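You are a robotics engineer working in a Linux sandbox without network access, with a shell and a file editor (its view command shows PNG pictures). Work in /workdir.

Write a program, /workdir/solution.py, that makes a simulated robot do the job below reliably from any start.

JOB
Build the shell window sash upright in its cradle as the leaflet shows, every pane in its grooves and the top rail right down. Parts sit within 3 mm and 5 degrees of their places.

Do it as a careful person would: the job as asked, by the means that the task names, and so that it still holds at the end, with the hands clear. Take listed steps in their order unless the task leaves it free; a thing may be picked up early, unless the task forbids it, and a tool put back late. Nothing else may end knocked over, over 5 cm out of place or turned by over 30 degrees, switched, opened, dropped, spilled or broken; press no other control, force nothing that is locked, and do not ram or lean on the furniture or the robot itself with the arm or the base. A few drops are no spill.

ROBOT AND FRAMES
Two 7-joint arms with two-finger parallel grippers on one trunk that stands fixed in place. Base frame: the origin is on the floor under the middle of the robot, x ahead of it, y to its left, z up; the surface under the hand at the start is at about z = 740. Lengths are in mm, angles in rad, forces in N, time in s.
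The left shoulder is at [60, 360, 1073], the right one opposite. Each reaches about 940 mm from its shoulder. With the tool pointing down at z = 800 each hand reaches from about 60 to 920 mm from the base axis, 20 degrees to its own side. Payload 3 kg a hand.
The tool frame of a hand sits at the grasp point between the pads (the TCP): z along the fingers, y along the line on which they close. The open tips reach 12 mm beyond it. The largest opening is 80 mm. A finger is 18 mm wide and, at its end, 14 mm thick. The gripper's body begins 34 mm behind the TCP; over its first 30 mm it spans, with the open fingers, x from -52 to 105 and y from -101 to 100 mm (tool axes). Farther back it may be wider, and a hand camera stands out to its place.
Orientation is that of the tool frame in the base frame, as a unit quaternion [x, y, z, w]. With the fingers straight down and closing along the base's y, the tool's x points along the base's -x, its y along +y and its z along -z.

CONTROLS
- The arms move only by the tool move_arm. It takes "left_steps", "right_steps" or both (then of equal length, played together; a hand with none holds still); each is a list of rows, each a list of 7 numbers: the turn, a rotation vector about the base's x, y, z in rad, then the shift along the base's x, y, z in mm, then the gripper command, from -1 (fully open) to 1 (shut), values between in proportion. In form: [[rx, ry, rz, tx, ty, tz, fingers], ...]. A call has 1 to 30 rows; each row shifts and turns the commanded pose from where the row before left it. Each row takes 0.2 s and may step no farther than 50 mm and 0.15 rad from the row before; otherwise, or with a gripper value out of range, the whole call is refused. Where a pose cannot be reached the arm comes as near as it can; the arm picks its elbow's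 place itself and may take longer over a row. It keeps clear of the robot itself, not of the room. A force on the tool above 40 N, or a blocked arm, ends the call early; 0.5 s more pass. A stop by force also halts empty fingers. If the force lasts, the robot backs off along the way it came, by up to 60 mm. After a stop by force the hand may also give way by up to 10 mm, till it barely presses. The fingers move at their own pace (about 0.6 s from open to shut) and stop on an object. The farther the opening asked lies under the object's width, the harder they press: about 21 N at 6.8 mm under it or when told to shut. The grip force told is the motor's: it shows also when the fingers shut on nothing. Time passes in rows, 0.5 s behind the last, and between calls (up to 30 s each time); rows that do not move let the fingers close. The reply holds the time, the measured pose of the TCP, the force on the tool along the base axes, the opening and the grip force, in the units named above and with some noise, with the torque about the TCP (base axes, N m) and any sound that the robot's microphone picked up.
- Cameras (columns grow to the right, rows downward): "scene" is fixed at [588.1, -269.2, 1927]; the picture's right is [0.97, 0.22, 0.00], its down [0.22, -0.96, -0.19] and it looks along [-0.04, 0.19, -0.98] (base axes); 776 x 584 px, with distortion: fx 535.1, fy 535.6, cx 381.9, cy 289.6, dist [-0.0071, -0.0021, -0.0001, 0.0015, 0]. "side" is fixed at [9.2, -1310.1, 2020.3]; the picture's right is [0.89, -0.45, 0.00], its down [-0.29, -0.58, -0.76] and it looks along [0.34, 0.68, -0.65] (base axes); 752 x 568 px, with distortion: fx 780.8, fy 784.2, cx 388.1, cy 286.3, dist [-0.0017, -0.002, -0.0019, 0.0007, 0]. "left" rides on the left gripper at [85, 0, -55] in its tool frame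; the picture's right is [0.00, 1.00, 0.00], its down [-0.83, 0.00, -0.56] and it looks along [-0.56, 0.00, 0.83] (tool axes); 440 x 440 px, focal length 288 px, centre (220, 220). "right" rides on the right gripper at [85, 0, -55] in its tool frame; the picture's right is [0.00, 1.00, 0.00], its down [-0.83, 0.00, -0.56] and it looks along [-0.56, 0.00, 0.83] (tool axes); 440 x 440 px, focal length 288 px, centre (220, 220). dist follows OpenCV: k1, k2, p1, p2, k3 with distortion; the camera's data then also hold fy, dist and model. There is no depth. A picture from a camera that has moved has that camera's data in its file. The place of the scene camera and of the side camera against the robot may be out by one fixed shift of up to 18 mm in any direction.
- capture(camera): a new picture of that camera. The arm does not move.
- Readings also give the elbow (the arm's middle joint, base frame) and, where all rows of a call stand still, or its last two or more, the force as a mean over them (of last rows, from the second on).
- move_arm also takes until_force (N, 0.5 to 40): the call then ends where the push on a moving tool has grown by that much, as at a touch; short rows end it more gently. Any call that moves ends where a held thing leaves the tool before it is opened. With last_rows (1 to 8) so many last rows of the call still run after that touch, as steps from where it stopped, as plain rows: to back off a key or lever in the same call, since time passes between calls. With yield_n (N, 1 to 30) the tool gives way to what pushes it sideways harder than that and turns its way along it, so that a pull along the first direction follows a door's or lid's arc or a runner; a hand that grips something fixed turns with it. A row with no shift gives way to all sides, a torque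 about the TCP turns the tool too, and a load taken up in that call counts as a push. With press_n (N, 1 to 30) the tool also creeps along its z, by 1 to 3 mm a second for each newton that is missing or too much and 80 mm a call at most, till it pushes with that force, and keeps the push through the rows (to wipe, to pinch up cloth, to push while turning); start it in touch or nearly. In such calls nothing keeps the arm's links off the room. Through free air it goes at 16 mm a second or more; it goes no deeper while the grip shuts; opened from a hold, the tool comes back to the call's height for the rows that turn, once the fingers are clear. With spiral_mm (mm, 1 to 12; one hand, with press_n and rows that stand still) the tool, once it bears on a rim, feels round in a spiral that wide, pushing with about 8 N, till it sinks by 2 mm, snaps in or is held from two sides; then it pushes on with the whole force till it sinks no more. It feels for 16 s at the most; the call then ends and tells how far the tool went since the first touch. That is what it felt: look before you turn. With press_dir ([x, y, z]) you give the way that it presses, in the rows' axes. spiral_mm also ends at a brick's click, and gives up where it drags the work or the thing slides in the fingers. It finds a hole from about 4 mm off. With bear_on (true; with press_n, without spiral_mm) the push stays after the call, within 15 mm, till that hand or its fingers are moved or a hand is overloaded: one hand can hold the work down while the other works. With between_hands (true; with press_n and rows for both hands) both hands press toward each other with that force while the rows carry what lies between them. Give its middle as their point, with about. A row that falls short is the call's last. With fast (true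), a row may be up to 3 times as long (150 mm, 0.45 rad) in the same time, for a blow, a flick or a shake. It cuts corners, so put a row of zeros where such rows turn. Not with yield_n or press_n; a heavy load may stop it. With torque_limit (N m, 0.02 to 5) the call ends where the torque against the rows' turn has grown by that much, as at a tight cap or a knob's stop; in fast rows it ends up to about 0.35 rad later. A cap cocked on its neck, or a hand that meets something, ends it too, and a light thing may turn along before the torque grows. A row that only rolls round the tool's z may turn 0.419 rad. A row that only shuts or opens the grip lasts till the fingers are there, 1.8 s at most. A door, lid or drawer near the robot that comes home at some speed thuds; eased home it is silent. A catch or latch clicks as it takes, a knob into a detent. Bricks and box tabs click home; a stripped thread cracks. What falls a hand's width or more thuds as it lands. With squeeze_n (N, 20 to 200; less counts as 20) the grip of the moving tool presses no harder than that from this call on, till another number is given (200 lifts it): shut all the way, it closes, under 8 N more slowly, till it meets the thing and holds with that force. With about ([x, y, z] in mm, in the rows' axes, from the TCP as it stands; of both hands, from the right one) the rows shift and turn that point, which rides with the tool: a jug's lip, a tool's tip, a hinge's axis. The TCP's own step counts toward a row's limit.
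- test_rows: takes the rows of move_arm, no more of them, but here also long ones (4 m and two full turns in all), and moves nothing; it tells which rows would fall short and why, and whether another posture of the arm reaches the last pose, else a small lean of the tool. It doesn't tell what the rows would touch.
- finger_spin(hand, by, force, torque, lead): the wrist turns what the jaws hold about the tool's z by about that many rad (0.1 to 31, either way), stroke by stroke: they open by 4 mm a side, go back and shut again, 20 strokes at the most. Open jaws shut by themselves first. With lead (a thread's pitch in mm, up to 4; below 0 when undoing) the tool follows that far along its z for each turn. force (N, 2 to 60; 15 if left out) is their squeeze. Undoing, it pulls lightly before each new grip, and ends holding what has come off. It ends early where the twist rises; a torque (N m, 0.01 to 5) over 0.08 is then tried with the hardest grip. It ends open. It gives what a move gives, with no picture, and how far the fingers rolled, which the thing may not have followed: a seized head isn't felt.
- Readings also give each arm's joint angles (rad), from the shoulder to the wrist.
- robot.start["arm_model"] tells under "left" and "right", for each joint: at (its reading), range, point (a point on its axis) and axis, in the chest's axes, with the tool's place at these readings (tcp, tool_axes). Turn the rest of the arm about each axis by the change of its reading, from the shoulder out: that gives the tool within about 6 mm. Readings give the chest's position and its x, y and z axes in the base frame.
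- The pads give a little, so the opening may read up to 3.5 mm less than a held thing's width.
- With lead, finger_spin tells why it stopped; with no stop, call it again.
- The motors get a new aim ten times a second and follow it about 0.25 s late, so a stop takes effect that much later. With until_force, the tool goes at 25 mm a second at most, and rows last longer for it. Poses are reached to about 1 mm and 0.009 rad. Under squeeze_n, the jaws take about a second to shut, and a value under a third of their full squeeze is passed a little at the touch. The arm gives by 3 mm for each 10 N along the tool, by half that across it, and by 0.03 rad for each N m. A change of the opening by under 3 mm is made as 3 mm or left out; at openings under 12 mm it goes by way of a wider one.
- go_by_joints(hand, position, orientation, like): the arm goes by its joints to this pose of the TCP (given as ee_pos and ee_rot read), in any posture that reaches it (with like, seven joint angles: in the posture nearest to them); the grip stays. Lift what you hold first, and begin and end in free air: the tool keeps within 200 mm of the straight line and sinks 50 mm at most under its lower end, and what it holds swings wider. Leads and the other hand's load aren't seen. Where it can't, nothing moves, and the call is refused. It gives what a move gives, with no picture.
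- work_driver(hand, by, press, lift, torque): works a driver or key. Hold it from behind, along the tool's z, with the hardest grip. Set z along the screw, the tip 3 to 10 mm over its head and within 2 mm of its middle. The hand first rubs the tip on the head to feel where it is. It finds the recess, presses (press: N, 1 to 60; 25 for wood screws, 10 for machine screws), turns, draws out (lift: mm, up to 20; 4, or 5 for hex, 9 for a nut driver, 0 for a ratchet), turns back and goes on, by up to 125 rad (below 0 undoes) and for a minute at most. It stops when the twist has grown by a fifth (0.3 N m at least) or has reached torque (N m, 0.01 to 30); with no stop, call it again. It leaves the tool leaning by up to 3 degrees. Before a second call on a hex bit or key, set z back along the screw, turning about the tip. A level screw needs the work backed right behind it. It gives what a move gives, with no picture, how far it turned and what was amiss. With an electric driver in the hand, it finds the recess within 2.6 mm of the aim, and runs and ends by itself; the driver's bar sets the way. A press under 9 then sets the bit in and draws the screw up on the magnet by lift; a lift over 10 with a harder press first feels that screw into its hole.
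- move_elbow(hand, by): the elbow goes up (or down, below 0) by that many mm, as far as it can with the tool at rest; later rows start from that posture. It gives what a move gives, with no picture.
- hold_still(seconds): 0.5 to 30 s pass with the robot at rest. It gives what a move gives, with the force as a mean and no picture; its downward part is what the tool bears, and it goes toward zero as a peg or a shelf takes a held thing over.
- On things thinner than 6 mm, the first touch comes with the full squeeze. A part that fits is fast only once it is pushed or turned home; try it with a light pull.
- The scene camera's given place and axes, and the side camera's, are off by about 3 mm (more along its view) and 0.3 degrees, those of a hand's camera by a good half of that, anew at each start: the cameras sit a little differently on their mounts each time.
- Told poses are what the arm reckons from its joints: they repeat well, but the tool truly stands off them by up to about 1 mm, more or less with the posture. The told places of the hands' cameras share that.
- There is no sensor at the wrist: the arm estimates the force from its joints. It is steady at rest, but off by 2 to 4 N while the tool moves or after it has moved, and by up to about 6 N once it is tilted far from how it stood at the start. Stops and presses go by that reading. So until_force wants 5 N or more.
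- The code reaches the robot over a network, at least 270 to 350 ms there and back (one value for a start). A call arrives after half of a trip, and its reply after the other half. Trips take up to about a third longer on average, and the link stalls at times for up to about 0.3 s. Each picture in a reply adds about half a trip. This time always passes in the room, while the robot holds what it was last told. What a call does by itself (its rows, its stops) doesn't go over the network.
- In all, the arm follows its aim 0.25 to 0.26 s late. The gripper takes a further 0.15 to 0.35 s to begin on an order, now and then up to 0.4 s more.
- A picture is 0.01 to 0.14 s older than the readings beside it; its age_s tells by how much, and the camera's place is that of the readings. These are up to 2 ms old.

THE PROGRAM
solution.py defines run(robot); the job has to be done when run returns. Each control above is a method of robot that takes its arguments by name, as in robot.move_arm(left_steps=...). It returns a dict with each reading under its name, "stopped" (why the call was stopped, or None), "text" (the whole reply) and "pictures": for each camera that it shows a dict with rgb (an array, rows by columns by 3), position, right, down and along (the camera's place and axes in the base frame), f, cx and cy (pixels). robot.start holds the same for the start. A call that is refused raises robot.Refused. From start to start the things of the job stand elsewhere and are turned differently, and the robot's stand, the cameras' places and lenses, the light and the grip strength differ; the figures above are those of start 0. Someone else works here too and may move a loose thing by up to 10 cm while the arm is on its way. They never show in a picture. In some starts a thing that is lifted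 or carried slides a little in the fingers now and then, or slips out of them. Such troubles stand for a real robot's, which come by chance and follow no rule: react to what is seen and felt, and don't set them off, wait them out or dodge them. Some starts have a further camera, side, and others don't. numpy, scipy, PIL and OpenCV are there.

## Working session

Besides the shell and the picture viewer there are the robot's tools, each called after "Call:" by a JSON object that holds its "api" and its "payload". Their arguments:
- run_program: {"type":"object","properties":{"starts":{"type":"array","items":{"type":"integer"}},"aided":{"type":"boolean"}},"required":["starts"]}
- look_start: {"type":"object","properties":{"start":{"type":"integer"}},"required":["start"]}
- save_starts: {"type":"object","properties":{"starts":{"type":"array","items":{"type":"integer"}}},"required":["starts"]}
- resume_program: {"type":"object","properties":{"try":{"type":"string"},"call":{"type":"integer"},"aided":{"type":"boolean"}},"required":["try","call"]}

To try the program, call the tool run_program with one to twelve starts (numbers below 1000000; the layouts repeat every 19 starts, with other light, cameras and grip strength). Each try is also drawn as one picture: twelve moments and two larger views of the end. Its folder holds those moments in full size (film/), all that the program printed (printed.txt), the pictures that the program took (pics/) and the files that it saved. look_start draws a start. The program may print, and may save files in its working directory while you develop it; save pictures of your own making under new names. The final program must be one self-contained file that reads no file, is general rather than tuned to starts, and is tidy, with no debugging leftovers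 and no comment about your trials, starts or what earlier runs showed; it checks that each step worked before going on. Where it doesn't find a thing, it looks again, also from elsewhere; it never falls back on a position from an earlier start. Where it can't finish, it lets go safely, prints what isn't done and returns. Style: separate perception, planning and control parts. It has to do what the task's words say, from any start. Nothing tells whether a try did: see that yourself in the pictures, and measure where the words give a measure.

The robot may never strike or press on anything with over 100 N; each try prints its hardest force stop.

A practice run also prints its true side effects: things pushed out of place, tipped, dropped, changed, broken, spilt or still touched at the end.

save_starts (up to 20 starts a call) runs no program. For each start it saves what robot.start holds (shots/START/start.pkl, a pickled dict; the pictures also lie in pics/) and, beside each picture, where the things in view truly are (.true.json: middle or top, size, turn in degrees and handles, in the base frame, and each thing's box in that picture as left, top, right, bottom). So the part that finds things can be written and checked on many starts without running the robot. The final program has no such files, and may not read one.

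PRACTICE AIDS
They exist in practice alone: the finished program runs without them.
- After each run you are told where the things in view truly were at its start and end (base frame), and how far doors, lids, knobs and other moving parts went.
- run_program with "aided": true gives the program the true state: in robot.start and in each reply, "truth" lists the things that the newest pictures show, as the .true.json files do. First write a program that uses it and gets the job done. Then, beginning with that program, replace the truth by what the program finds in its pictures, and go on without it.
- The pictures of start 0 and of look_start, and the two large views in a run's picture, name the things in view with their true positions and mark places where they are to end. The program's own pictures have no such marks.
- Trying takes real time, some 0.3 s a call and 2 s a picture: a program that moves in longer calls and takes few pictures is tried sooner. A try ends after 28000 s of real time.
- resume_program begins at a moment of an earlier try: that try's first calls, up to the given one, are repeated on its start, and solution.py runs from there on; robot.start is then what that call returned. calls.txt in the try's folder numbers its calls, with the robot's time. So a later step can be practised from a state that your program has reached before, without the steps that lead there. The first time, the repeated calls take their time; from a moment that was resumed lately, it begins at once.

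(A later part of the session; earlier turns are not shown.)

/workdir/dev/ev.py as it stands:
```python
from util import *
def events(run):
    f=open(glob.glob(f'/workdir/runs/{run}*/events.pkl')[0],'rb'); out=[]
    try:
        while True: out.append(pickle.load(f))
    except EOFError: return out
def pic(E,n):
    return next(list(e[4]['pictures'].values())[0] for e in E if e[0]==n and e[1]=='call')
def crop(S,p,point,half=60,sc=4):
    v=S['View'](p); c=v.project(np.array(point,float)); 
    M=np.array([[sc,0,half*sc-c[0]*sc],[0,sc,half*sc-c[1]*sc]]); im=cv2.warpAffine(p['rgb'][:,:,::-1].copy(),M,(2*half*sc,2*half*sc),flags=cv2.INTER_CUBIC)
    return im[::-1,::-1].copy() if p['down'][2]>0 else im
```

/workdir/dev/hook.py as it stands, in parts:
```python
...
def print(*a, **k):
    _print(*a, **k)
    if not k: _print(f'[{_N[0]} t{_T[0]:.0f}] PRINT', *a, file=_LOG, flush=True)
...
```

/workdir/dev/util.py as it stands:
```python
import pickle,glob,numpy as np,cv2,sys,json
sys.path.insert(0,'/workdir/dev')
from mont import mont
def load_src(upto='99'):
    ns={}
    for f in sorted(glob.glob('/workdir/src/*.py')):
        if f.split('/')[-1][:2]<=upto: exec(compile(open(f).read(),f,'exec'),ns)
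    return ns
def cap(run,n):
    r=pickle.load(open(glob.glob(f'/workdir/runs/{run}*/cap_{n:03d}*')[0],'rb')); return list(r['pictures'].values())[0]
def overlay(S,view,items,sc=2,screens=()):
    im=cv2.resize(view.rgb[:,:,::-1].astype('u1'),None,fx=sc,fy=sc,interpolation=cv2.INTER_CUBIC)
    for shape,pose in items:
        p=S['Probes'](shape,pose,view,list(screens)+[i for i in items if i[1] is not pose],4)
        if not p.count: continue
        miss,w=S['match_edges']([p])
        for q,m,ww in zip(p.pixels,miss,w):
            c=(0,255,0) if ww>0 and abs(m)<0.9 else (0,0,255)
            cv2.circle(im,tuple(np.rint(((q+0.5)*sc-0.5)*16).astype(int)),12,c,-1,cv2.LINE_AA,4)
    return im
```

Call:
{"api": "run_program", "payload": {"starts": [87,88,89,90,91,92,93,94,95,96,97,98]}}

```text
start 87: the program ran to its end; ended at 1219 s after 425 calls; force stops 0; side effects: none; picture: runs/032_start87/film.png
truly, at the start (base frame, mm): sash rail middle [499.0, -13.0, 754.0], turned -86.0 degrees; sash rail middle [678.0, -63.0, 754.0], turned -98.0 degrees; sash stile middle [509.0, -390.0, 753.0], turned -94.0 degrees; sash mullion middle [613.0, -390.0, 748.0], turned -90.0 degrees; sash mullion middle [765.0, -476.0, 748.0], turned -58.0 degrees; sash mullion middle [365.0, -293.0, 748.0], turned -107.0 degrees; sash stile middle [568.0, -354.0, 753.0], turned -86.0 degrees; shell pane middle [526.0, 342.0, 779.0], turned -93.0 degrees; shell pane middle [520.0, 254.0, 779.0], turned -93.0 degrees; shell pane middle [582.0, 339.0, 779.0], turned -93.0 degrees; shell pane middle [576.0, 251.0, 779.0], turned -93.0 degrees; shell pane middle [638.0, 335.0, 779.0], turned -93.0 degrees; shell pane middle [632.0, 248.0, 779.0], turned -93.0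 degrees; shell pane middle [693.0, 332.0, 779.0], turned -93.0 degrees; shell pane middle [688.0, 244.0, 779.0], turned -93.0 degrees; short bar middle [780.0, 165.0, 747.0], turned -109.0 degrees
truly, at the end (base frame, mm): sash rail middle [493.0, -22.0, 753.0], turned -89.0 degrees; sash rail middle [583.0, -50.0, 769.0], turned -90.0 degrees; sash stile middle [583.0, 107.0, 849.0], turned 94.0 degrees; sash mullion middle [583.0, -126.0, 849.0], turned 176.0 degrees; sash mullion middle [583.0, -50.0, 850.0], turned -90.0 degrees; sash mullion middle [583.0, 26.0, 850.0], turned -90.0 degrees; sash stile middle [583.0, -208.0, 849.0], turned 84.0 degrees; shell pane middle [583.0, -12.0, 812.0], turned -90.0 degrees; shell pane middle [583.0, 64.0, 812.0], turned -90.0 degrees; shell pane middle [583.0, -165.0, 812.0], turned -90.0 degrees; shell pane middle [583.0, -88.0, 812.0], turned -91.0 degrees; shell pane middle [582.0, -11.0, 885.0], turned -90.0 degrees; shell pane middle [583.0, 64.0, 885.0], turned -90.0 degrees; shell pane middle [582.0, -164.0, 885.0], turned -90.0 degrees; shell pane middle [583.0, -87.0, 885.0], turned -90.0 degrees; short bar middle [583.0, -12.0, 849.0], turned 90.0 degrees
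the fingers closed amiss at a bar
the rail slipped out of the right hand
Giving up: no part can be brought to the place of the top rail
Not done: top rail

start 88: the program ran to its end; ended at 1006 s after 353 calls; force stops 0; side effects: none; picture: runs/032_start88/film.png
truly, at the start (base frame, mm): sash rail middle [509.0, 93.0, 754.0], turned -90.0 degrees; sash rail middle [710.0, 62.0, 754.0], turned -84.0 degrees; sash stile middle [488.0, -324.0, 753.0], turned -106.0 degrees; sash mullion middle [667.0, -305.0, 748.0], turned -93.0 degrees; sash mullion middle [725.0, -364.0, 748.0], turned 84.0 degrees; sash mullion middle [783.0, -290.0, 748.0], turned -90.0 degrees; sash stile middle [589.0, -334.0, 753.0], turned -88.0 degrees; shell pane middle [644.0, 413.0, 779.0], turned -63.0 degrees; shell pane middle [684.0, 334.0, 779.0], turned -63.0 degrees; shell pane middle [693.0, 438.0, 779.0], turned -63.0 degrees; shell pane middle [734.0, 360.0, 779.0], turned -63.0 degrees; shell pane middle [743.0, 464.0, 779.0], turned -63.0 degrees; shell pane middle [784.0, 386.0, 779.0], turned -63.0 degrees; shell pane middle [793.0, 490.0, 779.0], turned -63.0 degrees; shell pane middle [833.0, 412.0, 779.0], turned -63.0 degrees; short bar middle [822.0, 182.0, 747.0], turned -59.0 degrees
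truly, at the end (base frame, mm): sash rail middle [633.0, 50.0, 769.0], turned -90.0 degrees; sash rail middle [633.0, 50.0, 930.0], turned -90.0 degrees; sash stile middle [633.0, 207.0, 849.0], turned -67.0 degrees; sash mullion middle [633.0, 50.0, 849.0], turned 111.0 degrees; sash mullion middle [633.0, 126.0, 849.0], turned -65.0 degrees; sash mullion middle [633.0, -26.0, 849.0], turned 97.0 degrees; sash stile middle [633.0, -107.0, 849.0], turned 119.0 degrees; shell pane middle [634.0, 164.0, 812.0], turned -90.0 degrees; shell pane middle [634.0, 88.0, 812.0], turned -90.0 degrees; shell pane middle [633.0, 12.0, 812.0], turned -90.0 degrees; shell pane middle [633.0, -64.0, 812.0], turned -90.0 degrees; shell pane middle [633.0, 164.0, 885.0], turned -90.0 degrees; shell pane middle [633.0, 88.0, 885.0], turned -90.0 degrees; shell pane middle [633.0, 12.0, 885.0], turned -90.0 degrees; shell pane middle [633.0, -64.0, 885.0], turned -90.0 degrees; short bar middle [633.0, 88.0, 849.0], turned -90.0 degrees
The sash is built.

start 89: the program ran to its end; ended at 908 s after 329 calls; force stops 0; side effects: none; picture: runs/032_start89/film.png
truly, at the start (base frame, mm): sash rail middle [516.0, 67.0, 754.0], turned -92.0 degrees; sash rail middle [678.0, 66.0, 754.0], turned -95.0 degrees; sash stile middle [553.0, -345.0, 753.0], turned 117.0 degrees; sash mullion middle [658.0, -296.0, 748.0], turned -79.0 degrees; sash mullion middle [734.0, -239.0, 748.0], turned -83.0 degrees; sash stile middle [852.0, -297.0, 753.0], turned -47.0 degrees; shell pane middle [476.0, 435.0, 779.0], turned -66.0 degrees; shell pane middle [511.0, 355.0, 779.0], turned -66.0 degrees; shell pane middle [527.0, 458.0, 779.0], turned -66.0 degrees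; shell pane middle [563.0, 378.0, 779.0], turned -66.0 degrees; shell pane middle [578.0, 481.0, 779.0], turned -66.0 degrees; shell pane middle [614.0, 400.0, 779.0], turned -66.0 degrees; shell pane middle [629.0, 503.0, 779.0], turned -66.0 degrees; shell pane middle [665.0, 423.0, 779.0], turned -66.0 degrees; short bar middle [759.0, 294.0, 747.0], turned -69.0 degrees; short bar middle [385.0, -26.0, 747.0], turned 116.0 degrees
truly, at the end (base frame, mm): sash rail middle [583.0, 50.0, 930.0], turned -90.0 degrees; sash rail middle [583.0, 50.0, 769.0], turned -90.0 degrees; sash stile middle [583.0, 207.0, 849.0], turned 147.0 degrees; sash mullion middle [583.0, 126.0, 849.0], turned -9.0 degrees; sash mullion middle [583.0, 50.0, 849.0], turned 1.0 degrees; sash mullion middle [583.0, -26.0, 849.0], turned 34.0 degrees; sash stile middle [583.0, -107.0, 849.0], turned 39.0 degrees; shell pane middle [583.0, 164.0, 812.0], turned -90.0 degrees; shell pane middle [583.0, 88.0, 812.0], turned -90.0 degrees; shell pane middle [583.0, 12.0, 812.0], turned -90.0 degrees; shell pane middle [583.0, -65.0, 812.0], turned -90.0 degrees; shell pane middle [584.0, 164.0, 885.0], turned -90.0 degrees; shell pane middle [584.0, 88.0, 885.0], turned -90.0 degrees; shell pane middle [584.0, 12.0, 885.0], turned -90.0 degrees; shell pane middle [584.0, -64.0, 885.0], turned -90.0 degrees; short bar middle [583.0, 12.0, 849.0], turned -90.0 degrees
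The sash is built.

start 90: the program ran to its end; ended at 1139 s after 405 calls; force stops 0; side effects: none; picture: runs/032_start90/film.png
truly, at the start (base frame, mm): sash rail middle [557.0, -63.0, 754.0], turned -95.0 degrees; sash rail middle [738.0, -83.0, 754.0], turned -91.0 degrees; sash stile middle [726.0, -436.0, 753.0], turned 87.0 degrees; sash mullion middle [867.0, -369.0, 748.0], turned 80.0 degrees; sash mullion middle [360.0, -236.0, 748.0], turned -90.0 degrees; sash mullion middle [800.0, -343.0, 748.0], turned -85.0 degrees; sash stile middle [534.0, -498.0, 753.0], turned 119.0 degrees; shell pane middle [556.0, 395.0, 779.0], turned -116.0 degrees; shell pane middle [517.0, 316.0, 779.0], turned -116.0 degrees; shell pane middle [607.0, 370.0, 779.0], turned -116.0 degrees; shell pane middle [567.0, 291.0, 779.0], turned -116.0 degrees; shell pane middle [657.0, 345.0, 779.0], turned -116.0 degrees; shell pane middle [618.0, 267.0, 779.0], turned -116.0 degrees; shell pane middle [707.0, 321.0, 779.0], turned -116.0 degrees; shell pane middle [668.0, 242.0, 779.0], turned -116.0 degrees; short bar middle [866.0, 265.0, 747.0], turned -140.0 degrees
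truly, at the end (base frame, mm): sash rail middle [633.0, -50.0, 930.0], turned -90.0 degrees; sash rail middle [633.0, -50.0, 769.0], turned -90.0 degrees; sash stile middle [633.0, -207.0, 849.0], turned -115.0 degrees; sash mullion middle [633.0, -126.0, 849.0], turned 166.0 degrees; sash mullion middle [633.0, 26.0, 849.0], turned 116.0 degrees; sash mullion middle [633.0, -50.0, 849.0], turned 168.0 degrees; sash stile middle [633.0, 107.0, 849.0], turned 109.0 degrees; shell pane middle [633.0, -11.0, 812.0], turned 90.0 degrees; shell pane middle [633.0, 65.0, 812.0], turned 90.0 degrees; shell pane middle [633.0, -164.0, 812.0], turned -90.0 degrees; shell pane middle [633.0, -88.0, 812.0], turned 90.0 degrees; shell pane middle [632.0, -12.0, 885.0], turned 90.0 degrees; shell pane middle [633.0, 64.0, 885.0], turned 91.0 degrees; shell pane middle [633.0, -163.0, 885.0], turned -90.0 degrees; shell pane middle [632.0, -88.0, 885.0], turned 90.0 degrees; short bar middle [633.0, -164.0, 849.0], turned -90.0 degrees
the fingers closed amiss at a mullion
The sash is built.

start 91: the program ran to its end; ended at 1064 s after 379 calls; force stops 0; side effects: none; picture: runs/032_start91/film.png
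truly, at the start (base frame, mm): sash rail middle [490.0, 89.0, 754.0], turned 110.0 degrees; sash rail middle [724.0, 41.0, 754.0], turned -89.0 degrees; sash stile middle [578.0, -394.0, 753.0], turned 71.0 degrees; sash mullion middle [394.0, -258.0, 748.0], turned 104.0 degrees; sash mullion middle [689.0, -429.0, 748.0], turned -105.0 degrees; sash mullion middle [910.0, -358.0, 748.0], turned -36.0 degrees; sash stile middle [643.0, -245.0, 753.0], turned 170.0 degrees; shell pane middle [508.0, 433.0, 779.0], turned -94.0 degrees; shell pane middle [501.0, 345.0, 779.0], turned -94.0 degrees; shell pane middle [564.0, 429.0, 779.0], turned -94.0 degrees; shell pane middle [557.0, 341.0, 779.0], turned -94.0 degrees; shell pane middle [619.0, 425.0, 779.0], turned -94.0 degrees; shell pane middle [613.0, 337.0, 779.0], turned -94.0 degrees; shell pane middle [675.0, 421.0, 779.0], turned -94.0 degrees; shell pane middle [669.0, 333.0, 779.0], turned -94.0 degrees; short bar middle [826.0, 227.0, 747.0], turned -37.0 degrees
truly, at the end (base frame, mm): sash rail middle [634.0, 0.0, 930.0], turned 90.0 degrees; sash rail middle [633.0, 0.0, 769.0], turned -90.0 degrees; sash stile middle [633.0, 157.0, 849.0], turned 166.0 degrees; sash mullion middle [633.0, 76.0, 849.0], turned -157.0 degrees; sash mullion middle [633.0, 0.0, 849.0], turned -31.0 degrees; sash mullion middle [633.0, -76.0, 850.0], turned -5.0 degrees; sash stile middle [633.0, -157.0, 850.0], turned 107.0 degrees; shell pane middle [634.0, 38.0, 812.0], turned -90.0 degrees; shell pane middle [634.0, 114.0, 812.0], turned -90.0 degrees; shell pane middle [633.0, -115.0, 812.0], turned -90.0 degrees; shell pane middle [633.0, -38.0, 812.0], turned -90.0 degrees; shell pane middle [633.0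, 38.0, 885.0], turned -90.0 degrees; shell pane middle [633.0, 114.0, 885.0], turned -90.0 degrees; shell pane middle [633.0, -114.0, 885.0], turned -90.0 degrees; shell pane middle [633.0, -38.0, 885.0], turned -90.0 degrees; short bar middle [633.0, -38.0, 849.0], turned -90.0 degrees
the fingers met something on the way to a bar
The sash is built.

start 92: the program ran to its end; ended at 1040 s after 379 calls; force stops 0; side effects: none; picture: runs/032_start92/film.png
truly, at the start (base frame, mm): sash rail middle [500.0, -131.0, 754.0], turned -68.0 degrees; sash rail middle [700.0, -127.0, 754.0], turned -89.0 degrees; sash stile middle [497.0, -509.0, 753.0], turned -55.0 degrees; sash mullion middle [676.0, -485.0, 748.0], turned -87.0 degrees; sash mullion middle [723.0, -440.0, 748.0], turned -90.0 degrees; sash mullion middle [793.0, -420.0, 748.0], turned -94.0 degrees; sash stile middle [616.0, -467.0, 753.0], turned -87.0 degrees; shell pane middle [559.0, 318.0, 779.0], turned -121.0 degrees; shell pane middle [513.0, 243.0, 779.0], turned -121.0 degrees; shell pane middle [607.0, 289.0, 779.0], turned -121.0 degrees; shell pane middle [561.0, 214.0, 779.0], turned -121.0 degrees; shell pane middle [655.0, 260.0, 779.0], turned -121.0 degrees; shell pane middle [609.0, 185.0, 779.0], turned -121.0 degrees; shell pane middle [703.0, 231.0, 779.0], turned -121.0 degrees; shell pane middle [657.0, 156.0, 779.0], turned -121.0 degrees; short bar middle [833.0, 252.0, 747.0], turned -115.0 degrees
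truly, at the end (base frame, mm): sash rail middle [633.0, -100.0, 769.0], turned -90.0 degrees; sash rail middle [632.0, -101.0, 930.0], turned -90.0 degrees; sash stile middle [633.0, 57.0, 849.0], turned -117.0 degrees; sash mullion middle [633.0, -100.0, 850.0], turned -117.0 degrees; sash mullion middle [633.0, -176.0, 849.0], turned -112.0 degrees; sash mullion middle [633.0, -24.0, 850.0], turned -89.0 degrees; sash stile middle [633.0, -257.0, 850.0], turned -92.0 degrees; shell pane middle [633.0, -62.0, 812.0], turned 90.0 degrees; shell pane middle [633.0, 14.0, 812.0], turned 90.0 degrees; shell pane middle [633.0, 14.0, 885.0], turned 90.0 degrees; shell pane middle [633.0, -138.0, 812.0], turned 90.0 degrees; shell pane middle [632.0, -63.0, 885.0], turned 90.0 degrees; shell pane middle [633.0, -215.0, 812.0], turned -89.0 degrees; shell pane middle [633.0, -215.0, 885.0], turned -90.0 degrees; shell pane middle [632.0, -138.0, 885.0], turned -90.0 degrees; short bar middle [632.0, -138.0, 849.0], turned 90.0 degrees
The sash is built.

start 93: the program ran to its end; ended at 1037 s after 369 calls; force stops 0; side effects: none; picture: runs/032_start93/film.png
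truly, at the start (base frame, mm): sash rail middle [564.0, 3.0, 754.0], turned -88.0 degrees; sash rail middle [738.0, -71.0, 754.0], turned -87.0 degrees; sash stile middle [534.0, -362.0, 753.0], turned -90.0 degrees; sash mullion middle [688.0, -361.0, 748.0], turned -83.0 degrees; sash mullion middle [926.0, -334.0, 748.0], turned 47.0 degrees; sash mullion middle [605.0, -379.0, 748.0], turned -98.0 degrees; sash stile middle [393.0, -260.0, 753.0], turned 49.0 degrees; shell pane middle [545.0, 347.0, 779.0], turned -92.0 degrees; shell pane middle [542.0, 259.0, 779.0], turned -92.0 degrees; shell pane middle [601.0, 345.0, 779.0], turned -92.0 degrees; shell pane middle [598.0, 257.0, 779.0], turned -92.0 degrees; shell pane middle [657.0, 343.0, 779.0], turned -92.0 degrees; shell pane middle [654.0, 255.0, 779.0], turned -92.0 degrees; shell pane middle [713.0, 341.0, 779.0], turned -92.0 degrees; shell pane middle [710.0, 253.0, 779.0], turned -92.0 degrees; short bar middle [471.0, 170.0, 747.0], turned -130.0 degrees
truly, at the end (base frame, mm): sash rail middle [633.0, 0.0, 930.0], turned -90.0 degrees; sash rail middle [633.0, 0.0, 769.0], turned -90.0 degrees; sash stile middle [633.0, -158.0, 849.0], turned 95.0 degrees; sash mullion middle [633.0, -76.0, 849.0], turned -85.0 degrees; sash mullion middle [633.0, 76.0, 849.0], turned -78.0 degrees; sash mullion middle [633.0, 0.0, 849.0], turned -118.0 degrees; sash stile middle [633.0, 157.0, 849.0], turned 86.0 degrees; shell pane middle [633.0, 38.0, 812.0], turned -90.0 degrees; shell pane middle [634.0, 114.0, 812.0], turned -90.0 degrees; shell pane middle [633.0, -115.0, 812.0], turned -90.0 degrees; shell pane middle [633.0, -38.0, 812.0], turned -90.0 degrees; shell pane middle [634.0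, 37.0, 885.0], turned -90.0 degrees; shell pane middle [633.0, 113.0, 885.0], turned -90.0 degrees; shell pane middle [633.0, -114.0, 885.0], turned -90.0 degrees; shell pane middle [634.0, -39.0, 885.0], turned -90.0 degrees; short bar middle [634.0, 37.0, 849.0], turned -90.0 degrees
the fingers closed amiss at a mullion
The sash is built.

start 94: the program ran to its end; ended at 1108 s after 393 calls; force stops 0; side effects: none; picture: runs/032_start94/film.png
truly, at the start (base frame, mm): sash rail middle [491.0, 29.0, 754.0], turned -94.0 degrees; sash rail middle [666.0, -35.0, 754.0], turned -84.0 degrees; sash stile middle [404.0, -454.0, 753.0], turned 31.0 degrees; sash mullion middle [625.0, -351.0, 748.0], turned -92.0 degrees; sash mullion middle [695.0, -328.0, 748.0], turned -76.0 degrees; sash mullion middle [814.0, -378.0, 748.0], turned -80.0 degrees; sash stile middle [527.0, -309.0, 753.0], turned -95.0 degrees; shell pane middle [427.0, 419.0, 779.0], turned -102.0 degrees; shell pane middle [409.0, 333.0, 779.0], turned -102.0 degrees; shell pane middle [482.0, 407.0, 779.0], turned -102.0 degrees; shell pane middle [463.0, 321.0, 779.0], turned -102.0 degrees; shell pane middle [537.0, 396.0, 779.0], turned -102.0 degrees; shell pane middle [518.0, 310.0, 779.0], turned -102.0 degrees; shell pane middle [591.0, 384.0, 779.0], turned -102.0 degrees; shell pane middle [573.0, 298.0, 779.0], turned -102.0 degrees; short bar middle [687.0, 183.0, 747.0], turned 16.0 degrees
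truly, at the end (base frame, mm): sash rail middle [583.0, 0.0, 769.0], turned -90.0 degrees; sash rail middle [583.0, 0.0, 930.0], turned -90.0 degrees; sash stile middle [583.0, -157.0, 849.0], turned 116.0 degrees; sash mullion middle [583.0, 76.0, 849.0], turned -103.0 degrees; sash mullion middle [583.0, 0.0, 849.0], turned -58.0 degrees; sash mullion middle [583.0, -76.0, 849.0], turned -98.0 degrees; sash stile middle [583.0, 157.0, 849.0], turned 98.0 degrees; shell pane middle [582.0, -114.0, 885.0], turned -90.0 degrees; shell pane middle [582.0, 115.0, 812.0], turned -90.0 degrees; shell pane middle [583.0, -37.0, 812.0], turned -90.0 degrees; shell pane middle [583.0, 38.0, 812.0], turned -90.0 degrees; shell pane middle [582.0, 114.0, 885.0], turned 90.0 degrees; shell pane middle [583.0, -114.0, 812.0], turned 90.0 degrees; shell pane middle [583.0, -38.0, 885.0], turned 90.0 degrees; shell pane middle [583.0, 38.0, 885.0], turned 90.0 degrees; short bar middle [583.0, -38.0, 849.0], turned 90.0 degrees
The sash is built.

start 95: the program ran to its end; ended at 1636 s after 551 calls; force stops 1, the hardest at 40 N; side effects: none; picture: runs/032_start95/film.png
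truly, at the start (base frame, mm): sash rail middle [455.0, 10.0, 754.0], turned -87.0 degrees; sash rail middle [663.0, -50.0, 754.0], turned -88.0 degrees; sash stile middle [385.0, -196.0, 753.0], turned 96.0 degrees; sash mullion middle [586.0, -380.0, 748.0], turned -65.0 degrees; sash mullion middle [879.0, -366.0, 748.0], turned 107.0 degrees; sash mullion middle [759.0, -353.0, 748.0], turned -96.0 degrees; sash stile middle [484.0, -345.0, 753.0], turned -79.0 degrees; shell pane middle [415.0, 368.0, 779.0], turned -73.0 degrees; shell pane middle [441.0, 284.0, 779.0], turned -73.0 degrees; shell pane middle [469.0, 384.0, 779.0], turned -73.0 degrees; shell pane middle [494.0, 300.0, 779.0], turned -73.0 degrees; shell pane middle [522.0, 400.0, 779.0], turned -73.0 degrees; shell pane middle [548.0, 316.0, 779.0], turned -73.0 degrees; shell pane middle [576.0, 416.0, 779.0], turned -73.0 degrees; shell pane middle [601.0, 332.0, 779.0], turned -73.0 degrees; short bar middle [774.0, 39.0, 747.0], turned 158.0 degrees
truly, at the end (base frame, mm): sash rail middle [583.0, 0.0, 769.0], turned -90.0 degrees; sash rail middle [340.0, 175.0, 754.0], turned -90.0 degrees; sash stile middle [583.0, -157.0, 849.0], turned 99.0 degrees; sash mullion middle [583.0, 76.0, 849.0], turned 3.0 degrees; sash mullion middle [583.0, -76.0, 849.0], turned -176.0 degrees; sash mullion middle [583.0, 0.0, 849.0], turned 0.0 degrees; sash stile middle [583.0, 157.0, 849.0], turned -84.0 degrees; shell pane middle [584.0, -39.0, 885.0], turned -90.0 degrees; shell pane middle [583.0, 114.0, 812.0], turned -90.0 degrees; shell pane middle [584.0, 38.0, 812.0], turned -90.0 degrees; shell pane middle [511.0, 97.0, 749.0], turned -101.0 degrees; shell pane middle [583.0, -38.0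, 812.0], turned -90.0 degrees; shell pane middle [584.0, -114.0, 812.0], turned -90.0 degrees; shell pane middle [584.0, 114.0, 885.0], turned -90.0 degrees; shell pane middle [584.0, 38.0, 885.0], turned -90.0 degrees; short bar middle [584.0, 38.0, 849.0], turned 90.0 degrees
the mullion slipped out of the right hand
a stile was not where it had been
the pane slipped out of the left hand
Giving up: there were too many setbacks at the upper pane 4
Not done: upper pane 4, top rail

start 96: the program ran to its end; ended at 987 s after 367 calls; force stops 0; side effects: none; picture: runs/032_start96/film.png
truly, at the start (base frame, mm): sash rail middle [516.0, -6.0, 754.0], turned -87.0 degrees; sash rail middle [744.0, -5.0, 754.0], turned -101.0 degrees; sash stile middle [415.0, -254.0, 753.0], turned 73.0 degrees; sash mullion middle [838.0, -102.0, 748.0], turned 94.0 degrees; sash mullion middle [724.0, -292.0, 748.0], turned -89.0 degrees; sash mullion middle [783.0, -360.0, 748.0], turned -78.0 degrees; sash stile middle [651.0, -313.0, 753.0], turned -91.0 degrees; shell pane middle [490.0, 442.0, 779.0], turned -77.0 degrees; shell pane middle [509.0, 356.0, 779.0], turned -77.0 degrees; shell pane middle [545.0, 454.0, 779.0], turned -77.0 degrees; shell pane middle [564.0, 368.0, 779.0], turned -77.0 degrees; shell pane middle [599.0, 466.0, 779.0], turned -77.0 degrees; shell pane middle [619.0, 381.0, 779.0], turned -77.0 degrees; shell pane middle [654.0, 479.0, 779.0], turned -77.0 degrees; shell pane middle [673.0, 393.0, 779.0], turned -77.0 degrees; short bar middle [844.0, 328.0, 747.0], turned 7.0 degrees
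truly, at the end (base frame, mm): sash rail middle [633.0, 50.0, 769.0], turned -90.0 degrees; sash rail middle [632.0, 50.0, 930.0], turned -90.0 degrees; sash stile middle [633.0, 207.0, 849.0], turned -38.0 degrees; sash mullion middle [633.0, 126.0, 849.0], turned 82.0 degrees; sash mullion middle [633.0, 50.0, 850.0], turned -145.0 degrees; sash mullion middle [633.0, -26.0, 850.0], turned 172.0 degrees; sash stile middle [633.0, -107.0, 850.0], turned -94.0 degrees; shell pane middle [633.0, 164.0, 812.0], turned -90.0 degrees; shell pane middle [632.0, 88.0, 812.0], turned -90.0 degrees; shell pane middle [633.0, 12.0, 812.0], turned -90.0 degrees; shell pane middle [632.0, -64.0, 812.0], turned -90.0 degrees; shell pane middle [632.0, 164.0, 885.0], turned -90.0 degrees; shell pane middle [633.0, 88.0, 885.0], turned -90.0 degrees; shell pane middle [633.0, 12.0, 885.0], turned -90.0 degrees; shell pane middle [633.0, -64.0, 885.0], turned -90.0 degrees; short bar middle [633.0, 88.0, 849.0], turned -90.0 degrees
The sash is built.

start 97: the program ran to its end; ended at 1053 s after 396 calls; force stops 0; side effects: none; picture: runs/032_start97/film.png
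truly, at the start (base frame, mm): sash rail middle [489.0, 34.0, 754.0], turned -102.0 degrees; sash rail middle [657.0, -97.0, 754.0], turned -91.0 degrees; sash stile middle [826.0, -423.0, 753.0], turned 80.0 degrees; sash mullion middle [526.0, -318.0, 748.0], turned -20.0 degrees; sash mullion middle [583.0, -447.0, 748.0], turned -139.0 degrees; sash mullion middle [749.0, -194.0, 748.0], turned -63.0 degrees; sash stile middle [495.0, -216.0, 753.0], turned 176.0 degrees; shell pane middle [574.0, 356.0, 779.0], turned -69.0 degrees; shell pane middle [606.0, 274.0, 779.0], turned -69.0 degrees; shell pane middle [626.0, 376.0, 779.0], turned -69.0 degrees; shell pane middle [658.0, 294.0, 779.0], turned -69.0 degrees; shell pane middle [678.0, 397.0, 779.0], turned -69.0 degrees; shell pane middle [710.0, 315.0, 779.0], turned -69.0 degrees; shell pane middle [731.0, 417.0, 779.0], turned -69.0 degrees; shell pane middle [762.0, 335.0, 779.0], turned -69.0 degrees; short bar middle [376.0, 239.0, 747.0], turned 170.0 degrees
truly, at the end (base frame, mm): sash rail middle [583.0, 0.0, 769.0], turned -90.0 degrees; sash rail middle [582.0, -1.0, 930.0], turned -90.0 degrees; sash stile middle [583.0, 157.0, 849.0], turned 96.0 degrees; sash mullion middle [583.0, 0.0, 850.0], turned 175.0 degrees; sash mullion middle [583.0, 76.0, 849.0], turned -169.0 degrees; sash mullion middle [583.0, -77.0, 849.0], turned 175.0 degrees; sash stile middle [583.0, -158.0, 849.0], turned -51.0 degrees; shell pane middle [583.0, 114.0, 812.0], turned -90.0 degrees; shell pane middle [582.0, 38.0, 812.0], turned -90.0 degrees; shell pane middle [583.0, -38.0, 812.0], turned -90.0 degrees; shell pane middle [583.0, -115.0, 812.0], turned -90.0 degrees; shell pane middle [582.0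, 114.0, 885.0], turned -90.0 degrees; shell pane middle [583.0, 37.0, 885.0], turned -90.0 degrees; shell pane middle [583.0, -115.0, 885.0], turned -90.0 degrees; shell pane middle [582.0, -39.0, 885.0], turned -90.0 degrees; short bar middle [582.0, 114.0, 849.0], turned 90.0 degrees
the fingers closed amiss at a bar
the stile slipped out of the right hand
the pane slipped out of the left hand
The sash is built.

start 98: the program ran to its end; ended at 1028 s after 370 calls; force stops 0; side effects: none; picture: runs/032_start98/film.png
truly, at the start (base frame, mm): sash rail middle [498.0, 57.0, 754.0], turned -94.0 degrees; sash rail middle [656.0, 88.0, 754.0], turned -85.0 degrees; sash stile middle [369.0, -212.0, 753.0], turned 20.0 degrees; sash mullion middle [597.0, -268.0, 748.0], turned 80.0 degrees; sash mullion middle [720.0, -216.0, 748.0], turned -93.0 degrees; sash mullion middle [844.0, -282.0, 748.0], turned 77.0 degrees; sash stile middle [437.0, -415.0, 753.0], turned -131.0 degrees; shell pane middle [496.0, 422.0, 779.0], turned -85.0 degrees; shell pane middle [505.0, 334.0, 779.0], turned -85.0 degrees; shell pane middle [552.0, 427.0, 779.0], turned -85.0 degrees; shell pane middle [560.0, 340.0, 779.0], turned -85.0 degrees; shell pane middle [608.0, 433.0, 779.0], turned -85.0 degrees; shell pane middle [616.0, 345.0, 779.0], turned -85.0 degrees; shell pane middle [664.0, 438.0, 779.0], turned -85.0 degrees; shell pane middle [672.0, 350.0, 779.0], turned -85.0 degrees; short bar middle [735.0, 14.0, 747.0], turned 67.0 degrees
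truly, at the end (base frame, mm): sash rail middle [583.0, 50.0, 769.0], turned -90.0 degrees; sash rail middle [583.0, 50.0, 930.0], turned -90.0 degrees; sash stile middle [583.0, 207.0, 849.0], turned 107.0 degrees; sash mullion middle [583.0, 126.0, 849.0], turned -167.0 degrees; sash mullion middle [583.0, -26.0, 849.0], turned -130.0 degrees; sash mullion middle [583.0, 50.0, 849.0], turned 97.0 degrees; sash stile middle [583.0, -108.0, 849.0], turned 131.0 degrees; shell pane middle [583.0, 164.0, 812.0], turned -90.0 degrees; shell pane middle [584.0, 88.0, 812.0], turned -90.0 degrees; shell pane middle [583.0, 12.0, 812.0], turned -90.0 degrees; shell pane middle [583.0, -65.0, 812.0], turned -90.0 degrees; shell pane middle [583.0, 164.0, 885.0], turned -90.0 degrees; shell pane middle [582.0, 88.0, 885.0], turned -90.0 degrees; shell pane middle [584.0, 12.0, 885.0], turned -90.0 degrees; shell pane middle [582.0, -64.0, 885.0], turned -90.0 degrees; short bar middle [583.0, 88.0, 849.0], turned 90.0 degrees
the fingers met something on the way to a stile
The sash is built.
```

```bash
cd /workdir && grep -v 'until_force\| sash v1' runs/032_start87/log.txt | tail -22 | cut -c1-200; echo; grep -v 'until_force\| sash v' runs/032_start95/log.txt | grep -n 'slipped\|== drag\|== aside\|stopped\|SETBACK' | cut -c1-150 | head -30;  grep -v 'until_force\| sash v' runs/032_start95/log.txt | awk '/== drag/{n++} n>=1 && n<=3' | cut -c1-170 | head -40
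```

```text
[365 t1016]  fit fit_held pane v1 0.94/0.96/0.56/51 [-0.  0.  0.] [ 0.1  0.  -0. ] 
[366 t1024]  feel 12 [0.1 0.4 0.7] [-0.   0.4 -0.2] F [0.4, -0.5, 2.6]
[369 t1027]  height upper pane 4 0.0
[369 t1027] == top rail right from [337.7  52.7 754. ] tilt 0 cost 0.0 lift 0.0 open 52 cpu 105 wall 3410
[375 t1050]  fit find_again rail v1 0.97/0.81/0.73/550 [ 0.8 -0.5  0.7] [-0.  -0.   0.1] 
[377 t1055]  feel 9 [0.1 0.2 0.3] [0.2 0.1 0.2] F [0.3, -0.5, 2.8]
[378 t1057]  fingers 26.0 26.0
[379 t1060] move_arm {} heard: thud|stopped in row 12 (right hand): the held thing left the tool; the commanded pose is now the measured one
[379 t1060] PRINT the rail slipped out of the right hand
[381 t1064] stock rack[605. 294. 740.] rail[521. -24. 754.] missing []
[381 t1064] == drag rail to [451.3 -24.1 754. ] right from [521.3 -24.1 754. ] tilt 15 cost 0.0 lift 0.0 open 30 cpu 209 wall 3582
[384 t1104]  fit find_again rail v1 0.96/0.96/0.61/769 [ 0.4 -0.1  0.3] [-0.  -0.   0.1] 
[385 t1106]  fingers 0.0 20.1
[387 t1111]  feel 7 [-0.3 -0.1  3.3] [0.2 0.  0. ] F [2.0, -1.0, 2.9]
[388 t1112]  feel 7 [-0.4  0.1  3.4] [0.2 0.  0. ] F [2.0, -1.4, 3.5]
[394 t1126]  fit inspect rail v1 0.81/0.75/0.57/523 [-0.8 -0.4  0.4] [ 0. -0.  0.] 
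[394 t1126] stock rack[605. 294. 740.] rail[494. -23. 753.]p0r90 missing []
[408 t1153] stock rack[604. 294. 740.] rail[494. -23. 753.]p0r90 missing []
[423 t1194] stock rack[604. 294. 740.] rail[494. -22. 753.]p0r90 missing []
[423 t1194] PRINT Giving up: no part can be brought to the place of the top rail
[425 t1219] PRINT Not done: top rail
[425 t1219] end wall 3844

14:[31 t91] == aside rail to [339.9 174.  754. ] right from [664.4 -51.4 754. ] tilt 0 cost 8.8 lift 0.0 open 52 cpu 60 wall 427
19:[42 t132] == aside mullion to [ 374.9 -351.   748. ] right from [ 880.2 -367.7  748. ] tilt 20 cost 11.6 lift 0.0 open 46 cpu 61 wall 547
23:[48 t146] move_arm {} stopped in row 4 (right hand): the held thing left the tool; the commanded pose is now the measured one
24:[48 t146] PRINT the mullion slipped out of the right hand
27:[52 t154] == drag mullion to [ 856.4 -356.   750. ] right from [ 896.4 -356.   750. ] tilt 15 cost 0.0 lift 0.0 open 30 cpu 69 wall 613
138:[128 t361] == aside mullion to [ 514.9 -351.   750. ] right from [ 876.3 -353.   750. ] tilt 10 cost 7.0 lift 0.0 open 42 cpu 87 wall 1399
181:[191 t537] move_arm {} heard: thud|stopped in row 14 (left hand): the held thing left the tool; the commanded pose is now the measured one
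182:[191 t537] PRINT the pane slipped out of the left hand
255:[274 t766] == aside bar to [444.9  -1.  747. ] left from [739.  222.7 747. ] tilt 10 cost 3.3 lift 0.0 open 46 cpu 117 wall 2686
320:[342 t951] == drag pane to [324.9 -91.  740. ] left from [511.9  96.4 740.1] tilt 0 cost 0.0 lift 0.0 open 30 cpu 144 wall 3342
326:[352 t989] == drag pane to [324.9 -91.  740. ] left from [513.6  97.1 740.1] tilt 0 cost 0.0 lift 0.0 open 30 cpu 159 wall 3429
332:[361 t1019] == drag pane to [324.9 -91.  740. ] left from [514.   97.3 740.2] tilt 0 cost 0.0 lift 0.0 open 30 cpu 172 wall 3492
338:[370 t1048] == drag pane to [324.9 -91.  740. ] left from [514.3  97.1 740.3] tilt 0 cost 0.0 lift 0.0 open 30 cpu 187 wall 3555
344:[379 t1078] == drag pane to [324.9 -91.  740. ] left from [513.9  97.5 740.3] tilt 0 cost 0.0 lift 0.0 open 30 cpu 203 wall 3621
350:[388 t1109] == drag pane to [324.9 -91.  740. ] left from [514.1  97.3 740.4] tilt 0 cost 0.0 lift 0.0 open 30 cpu 219 wall 3679
356:[397 t1140] == drag pane to [324.9 -91.  740. ] left from [513.9  97.1 740.4] tilt 0 cost 0.0 lift 0.0 open 30 cpu 233 wall 3739
362:[406 t1171] == drag pane to [324.9 -91.  740. ] left from [513.9  97.  740.5] tilt 0 cost 0.0 lift 0.0 open 30 cpu 247 wall 3791
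368:[415 t1201] == drag pane to [324.9 -91.  740. ] left from [513.8  97.5 740.6] tilt 0 cost 0.0 lift 0.0 open 30 cpu 261 wall 3840
374:[424 t1230] == drag pane to [324.9 -91.  740. ] left from [513.7  97.1 740.6] tilt 0 cost 0.0 lift 0.0 open 30 cpu 274 wall 3899
380:[433 t1258] == drag pane to [324.9 -91.  740. ] left from [513.7  96.9 740.7] tilt 0 cost 0.0 lift 0.0 open 30 cpu 287 wall 3960
386:[442 t1287] == drag pane to [324.9 -91.  740. ] left from [513.6  97.1 740.7] tilt 0 cost 0.0 lift 0.0 open 30 cpu 300 wall 4018
392:[451 t1316] == drag pane to [324.9 -91.  740. ] left from [513.5  97.1 740.8] tilt 0 cost 0.0 lift 0.0 open 30 cpu 314 wall 4074
398:[460 t1346] == drag pane to [324.9 -91.  740. ] left from [513.3  97.1 740.8] tilt 0 cost 0.0 lift 0.0 open 30 cpu 329 wall 4139
404:[469 t1376] == drag pane to [324.9 -91.  740. ] left from [513.2  96.9 740.9] tilt 0 cost 0.0 lift 0.0 open 30 cpu 343 wall 4199
410:[478 t1406] == drag pane to [324.9 -91.  740. ] left from [513.2  96.8 740.9] tilt 0 cost 0.0 lift 0.0 open 30 cpu 357 wall 4267
416:[487 t1436] == drag pane to [324.9 -91.  740. ] left from [513.  97. 741.] tilt 0 cost 0.0 lift 0.0 open 30 cpu 370 wall 4331
422:[496 t1465] == drag pane to [324.9 -91.  740. ] left from [513.  97. 741.] tilt 0 cost 0.0 lift 0.0 open 30 cpu 381 wall 4394
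428:[505 t1492] == drag pane to [324.9 -91.  740. ] left from [513.3  96.8 741.1] tilt 0 cost 0.0 lift 0.0 open 30 cpu 393 wall 4451
434:[514 t1520] == drag pane to [324.9 -91.  740. ] left from [513.2  96.8 741.1] tilt 0 cost 0.0 lift 0.0 open 30 cpu 404 wall 4510
440:[523 t1546] == drag pane to [324.9 -91.  740. ] left from [513.1  96.8 741.1] tilt 0 cost 0.0 lift 0.0 open 30 cpu 418 wall 4571
[52 t154] == drag mullion to [ 856.4 -356.   750. ] right from [ 896.4 -356.   750. ] tilt 15 cost 0.0 lift 0.0 open 30 cpu 69 wall 613
[54 t163]  fit find_again mullion v1 0.83/0.99/0.59/649 [-0.3  0.6  0.1] [-0.  0.  0.] 
[55 t165]  fingers 0.0 24.5
[57 t169]  feel 7 [0.4 0.6 3. ] [-0.1 -0.1  0. ] F [-0.9, 1.6, 0.8]
[58 t171]  feel 7 [ 0.4 -0.8  2.6] [ 0.4  0.  -0. ] F [-1.6, 1.8, 4.4]
[64 t181]  fit inspect mullion v1 0.90/0.98/0.61/312 [-1.1  0.4  0.3] [-0.  0. -0.] 
[64 t181] stock rack[511. 350. 740.] mullion[ 761. -354.  748.] stile[ 387. -197.  753.] mullion[ 588. -380.  748.] stile[ 486. -346.  753.] bar[752. 382. 747.] bar[776. 
[64 t181] == stile 1 right from [ 386.6 -196.6  753. ] tilt 45 cost 0.6 lift 0.0 open 52 cpu 71 wall 682
[66 t187]  fit find_again stile v1 0.51/0.60/0.18/475 [0.2 0.7 0. ] [ 0.   0.  -5.9] 
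[66 t187]  fit find_again stile v1 0.52/0.70/0.19/481 [ 0.   1.2 -0. ] [ 0.  0. -0.] 
[66 t187]  fit find_again stile v1 0.49/0.68/0.18/473 [-0.   1.6  0. ] [ 0.   0.  -0.1] 
[66 t187]  fit find_again stile v1 0.49/0.62/0.18/494 [-0.  -0.2  0. ] [-0.   0.  -0.1] 
[66 t187]  fit find_again stile v1 0.46/0.55/0.17/468 [-0.  -0.6 -0. ] [ 0.  -0.  -0.1] 
[66 t187]  fit find_again stile v1 0.50/0.76/0.19/490 [0.  2.2 0. ] [ 0.  0. -0.] 
[66 t187]  fit find_again stile v1 0.44/0.61/0.17/453 [-0.  -0.1  0. ] [-0.   0.  -0.1] 
[66 t187]  fit find_again stile v1 0.52/0.51/0.19/484 [ 0.  -1.4  0. ] [-0.  0. -0.] 
[66 t187]  fit find_again stile v1 0.47/0.67/0.17/458 [-0.  -0.2  0. ] [ 0.  -0.  -0.1] 
[66 t187]  fit find_again stile v1 0.53/0.52/0.20/476 [ 0.  -0.3 -0. ] [-0.   0.  -0.1] 
[66 t187]  fit find_again stile v1 0.49/0.62/0.18/451 [-0.1 -2.9  0. ] [ 0. -0. -0.] 
[66 t187] PRINT a stile was not where it had been
[68 t193] stock rack[511. 350. 740.] mullion[ 761. -354.  748.] mullion[ 588. -381.  748.] stile[ 485. -346.  753.] bar[752. 382. 747.] bar[776.  38. 747.] bar[ 778. -225
[68 t193] == stile 1 right from [ 485.  -346.1  753. ] tilt 45 cost 0.6 lift 0.0 open 52 cpu 74 wall 717
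[70 t200]  fit find_again stile v1 0.98/0.98/0.78/470 [-0.5  0.9  0.3] [ 0.  -0.   0.2] 
[72 t205]  feel 9 [-0.4 -0.  -1. ] [-0.1 -0.1 -0.1] F [-0.2, 2.4, 0.0]
[73 t207]  fingers 25.9 30.8
[76 t216]  watch (array([ 391.3,  330.9, 1024.3]), np.float64(-42.0))
[77 t216]  fit fit_held stile v1 0.94/0.86/0.61/238 [-0.2 -1.3  0.2] [0.2 0.  0. ] 
[77 t216]  fit fit_held stile v1 0.93/0.86/0.61/237 [-0.  -1.5  0.1] [0.2 0.1 0. ] 
[77 t216]  fit fit_held stile v1 0.93/0.86/0.61/237 [ 0. -0. -0.] [0.  0.1 0. ] 
[78 t220]  feel 12 [-0.4 -0.1  2. ] [ 0.1 -0.   0. ] F [-1.0, -0.3, 4.9]
[81 t224]  fit height_by_edges stile v1 0.91/0.81/0.61/215 [ 0. -0.  0.] [0.1 0.  0. ] 
[81 t224]  height stile 1 0.1
[81 t224] == stile 2 left from [ 351.1 -127.7  753. ] tilt 45 cost 0.8 lift 0.0 open 52 cpu 75 wall 828
[85 t235]  fit find_again stile v1 1.00/0.98/0.83/461 [-2.1  0.2  0.1] [ 0.  -0.   0.1] 
[87 t240]  feel 9 [ 0.5  0.1 -0. ] [ 0.  -0.1  0.1] F [-0.4, 0.1, 3.5]
[88 t242]  fingers 25.9 30.9
[91 t250]  watch (array([ 390.7, -332.6, 1021.7]), np.float64(42.0))
[92 t250]  fit fit_held stile v1 0.74/0.72/0.45/244 [ 0.4 -0.9 -0.9] [-0. -0. -0.] 
[92 t250]  fit fit_held stile v1 0.64/0.58/0.37/234 [-0.  -0.1 -2.6] [-0.  0. -0.] 
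[92 t250]  fit fit_held stile v1 0.69/0.71/0.43/242 [-0.1 -0.1 -7.2] [-0. -0. -0.] 
```

```bash
cd /workdir && sed -n '/^\[191 /,/^\[19[6-9] /p' runs/032_start95/log.txt | grep -v ' sash v' | cut -c1-150 | head -8; sed -n '/^\[342 .*== drag/,/^\[352 .*== drag/p' runs/032_start95/log.txt | grep -v 'until_force\| sash v' | cut -c1-150; cd dev; python - <<'EOF'
from ev import *
E=events('032_start95'); caps=[e[0] for e in E if e[1]=='call' and e[2]=='capture']; print([c for c in caps if 191<c<200 or 342<c<353])
E=events('032_start87'); print([e[0] for e in E if e[1]=='call' and e[2]=='capture' and 378<e[0]<396])
a=events('032_start95'); ims=[pic(a,n)['rgb'][:,:,::-1] for n in [c for c in caps if 342<c<353][:2]]+[pic(E,n)['rgb'][:,:,::-1] for n in (384,394)]
cv2.imwrite('../v/a.png',np.hstack(ims))
EOF
```

```text
[191 t537] move_arm {} heard: thud|stopped in row 14 (left hand): the held thing left the tool; the commanded pose is now the measured one
[191 t537] PRINT the pane slipped out of the left hand
[197 t556]  fit inspect pane v1 0.68/0.96/0.62/114 [-2.1  0.   0. ] [-0.   0.   0.5] 
[342 t951] == drag pane to [324.9 -91.  740. ] left from [511.9  96.4 740.1] tilt 0 cost 0.0 lift 0.0 open 30 cpu 144 wall 3342
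[345 t977]  fit find_again pane v1 0.66/0.83/0.58/139 [ 1.  -0.2  0. ] [-0.  -0.  -1.4] 
[346 t980]  fingers 0.0 21.7
[348 t983]  feel 7 [ 0.2 -0.3 14.3] [-0.2 -0.1  0.2] F [-0.7, -0.2, 1.7]
[349 t984]  feel 7 [ 0.2 -0.3 14.3] [-0.2 -0.1  0.3] F [-0.5, -0.5, 2.5]
[352 t989] stock rack[505. 350. 740.] rail[340. 175. 754.] missing []
[352 t989] == drag pane to [324.9 -91.  740. ] left from [513.6  97.1 740.1] tilt 0 cost 0.0 lift 0.0 open 30 cpu 159 wall 3429
[193, 195, 197, 345, 352]
[381, 384, 392, 394]
```

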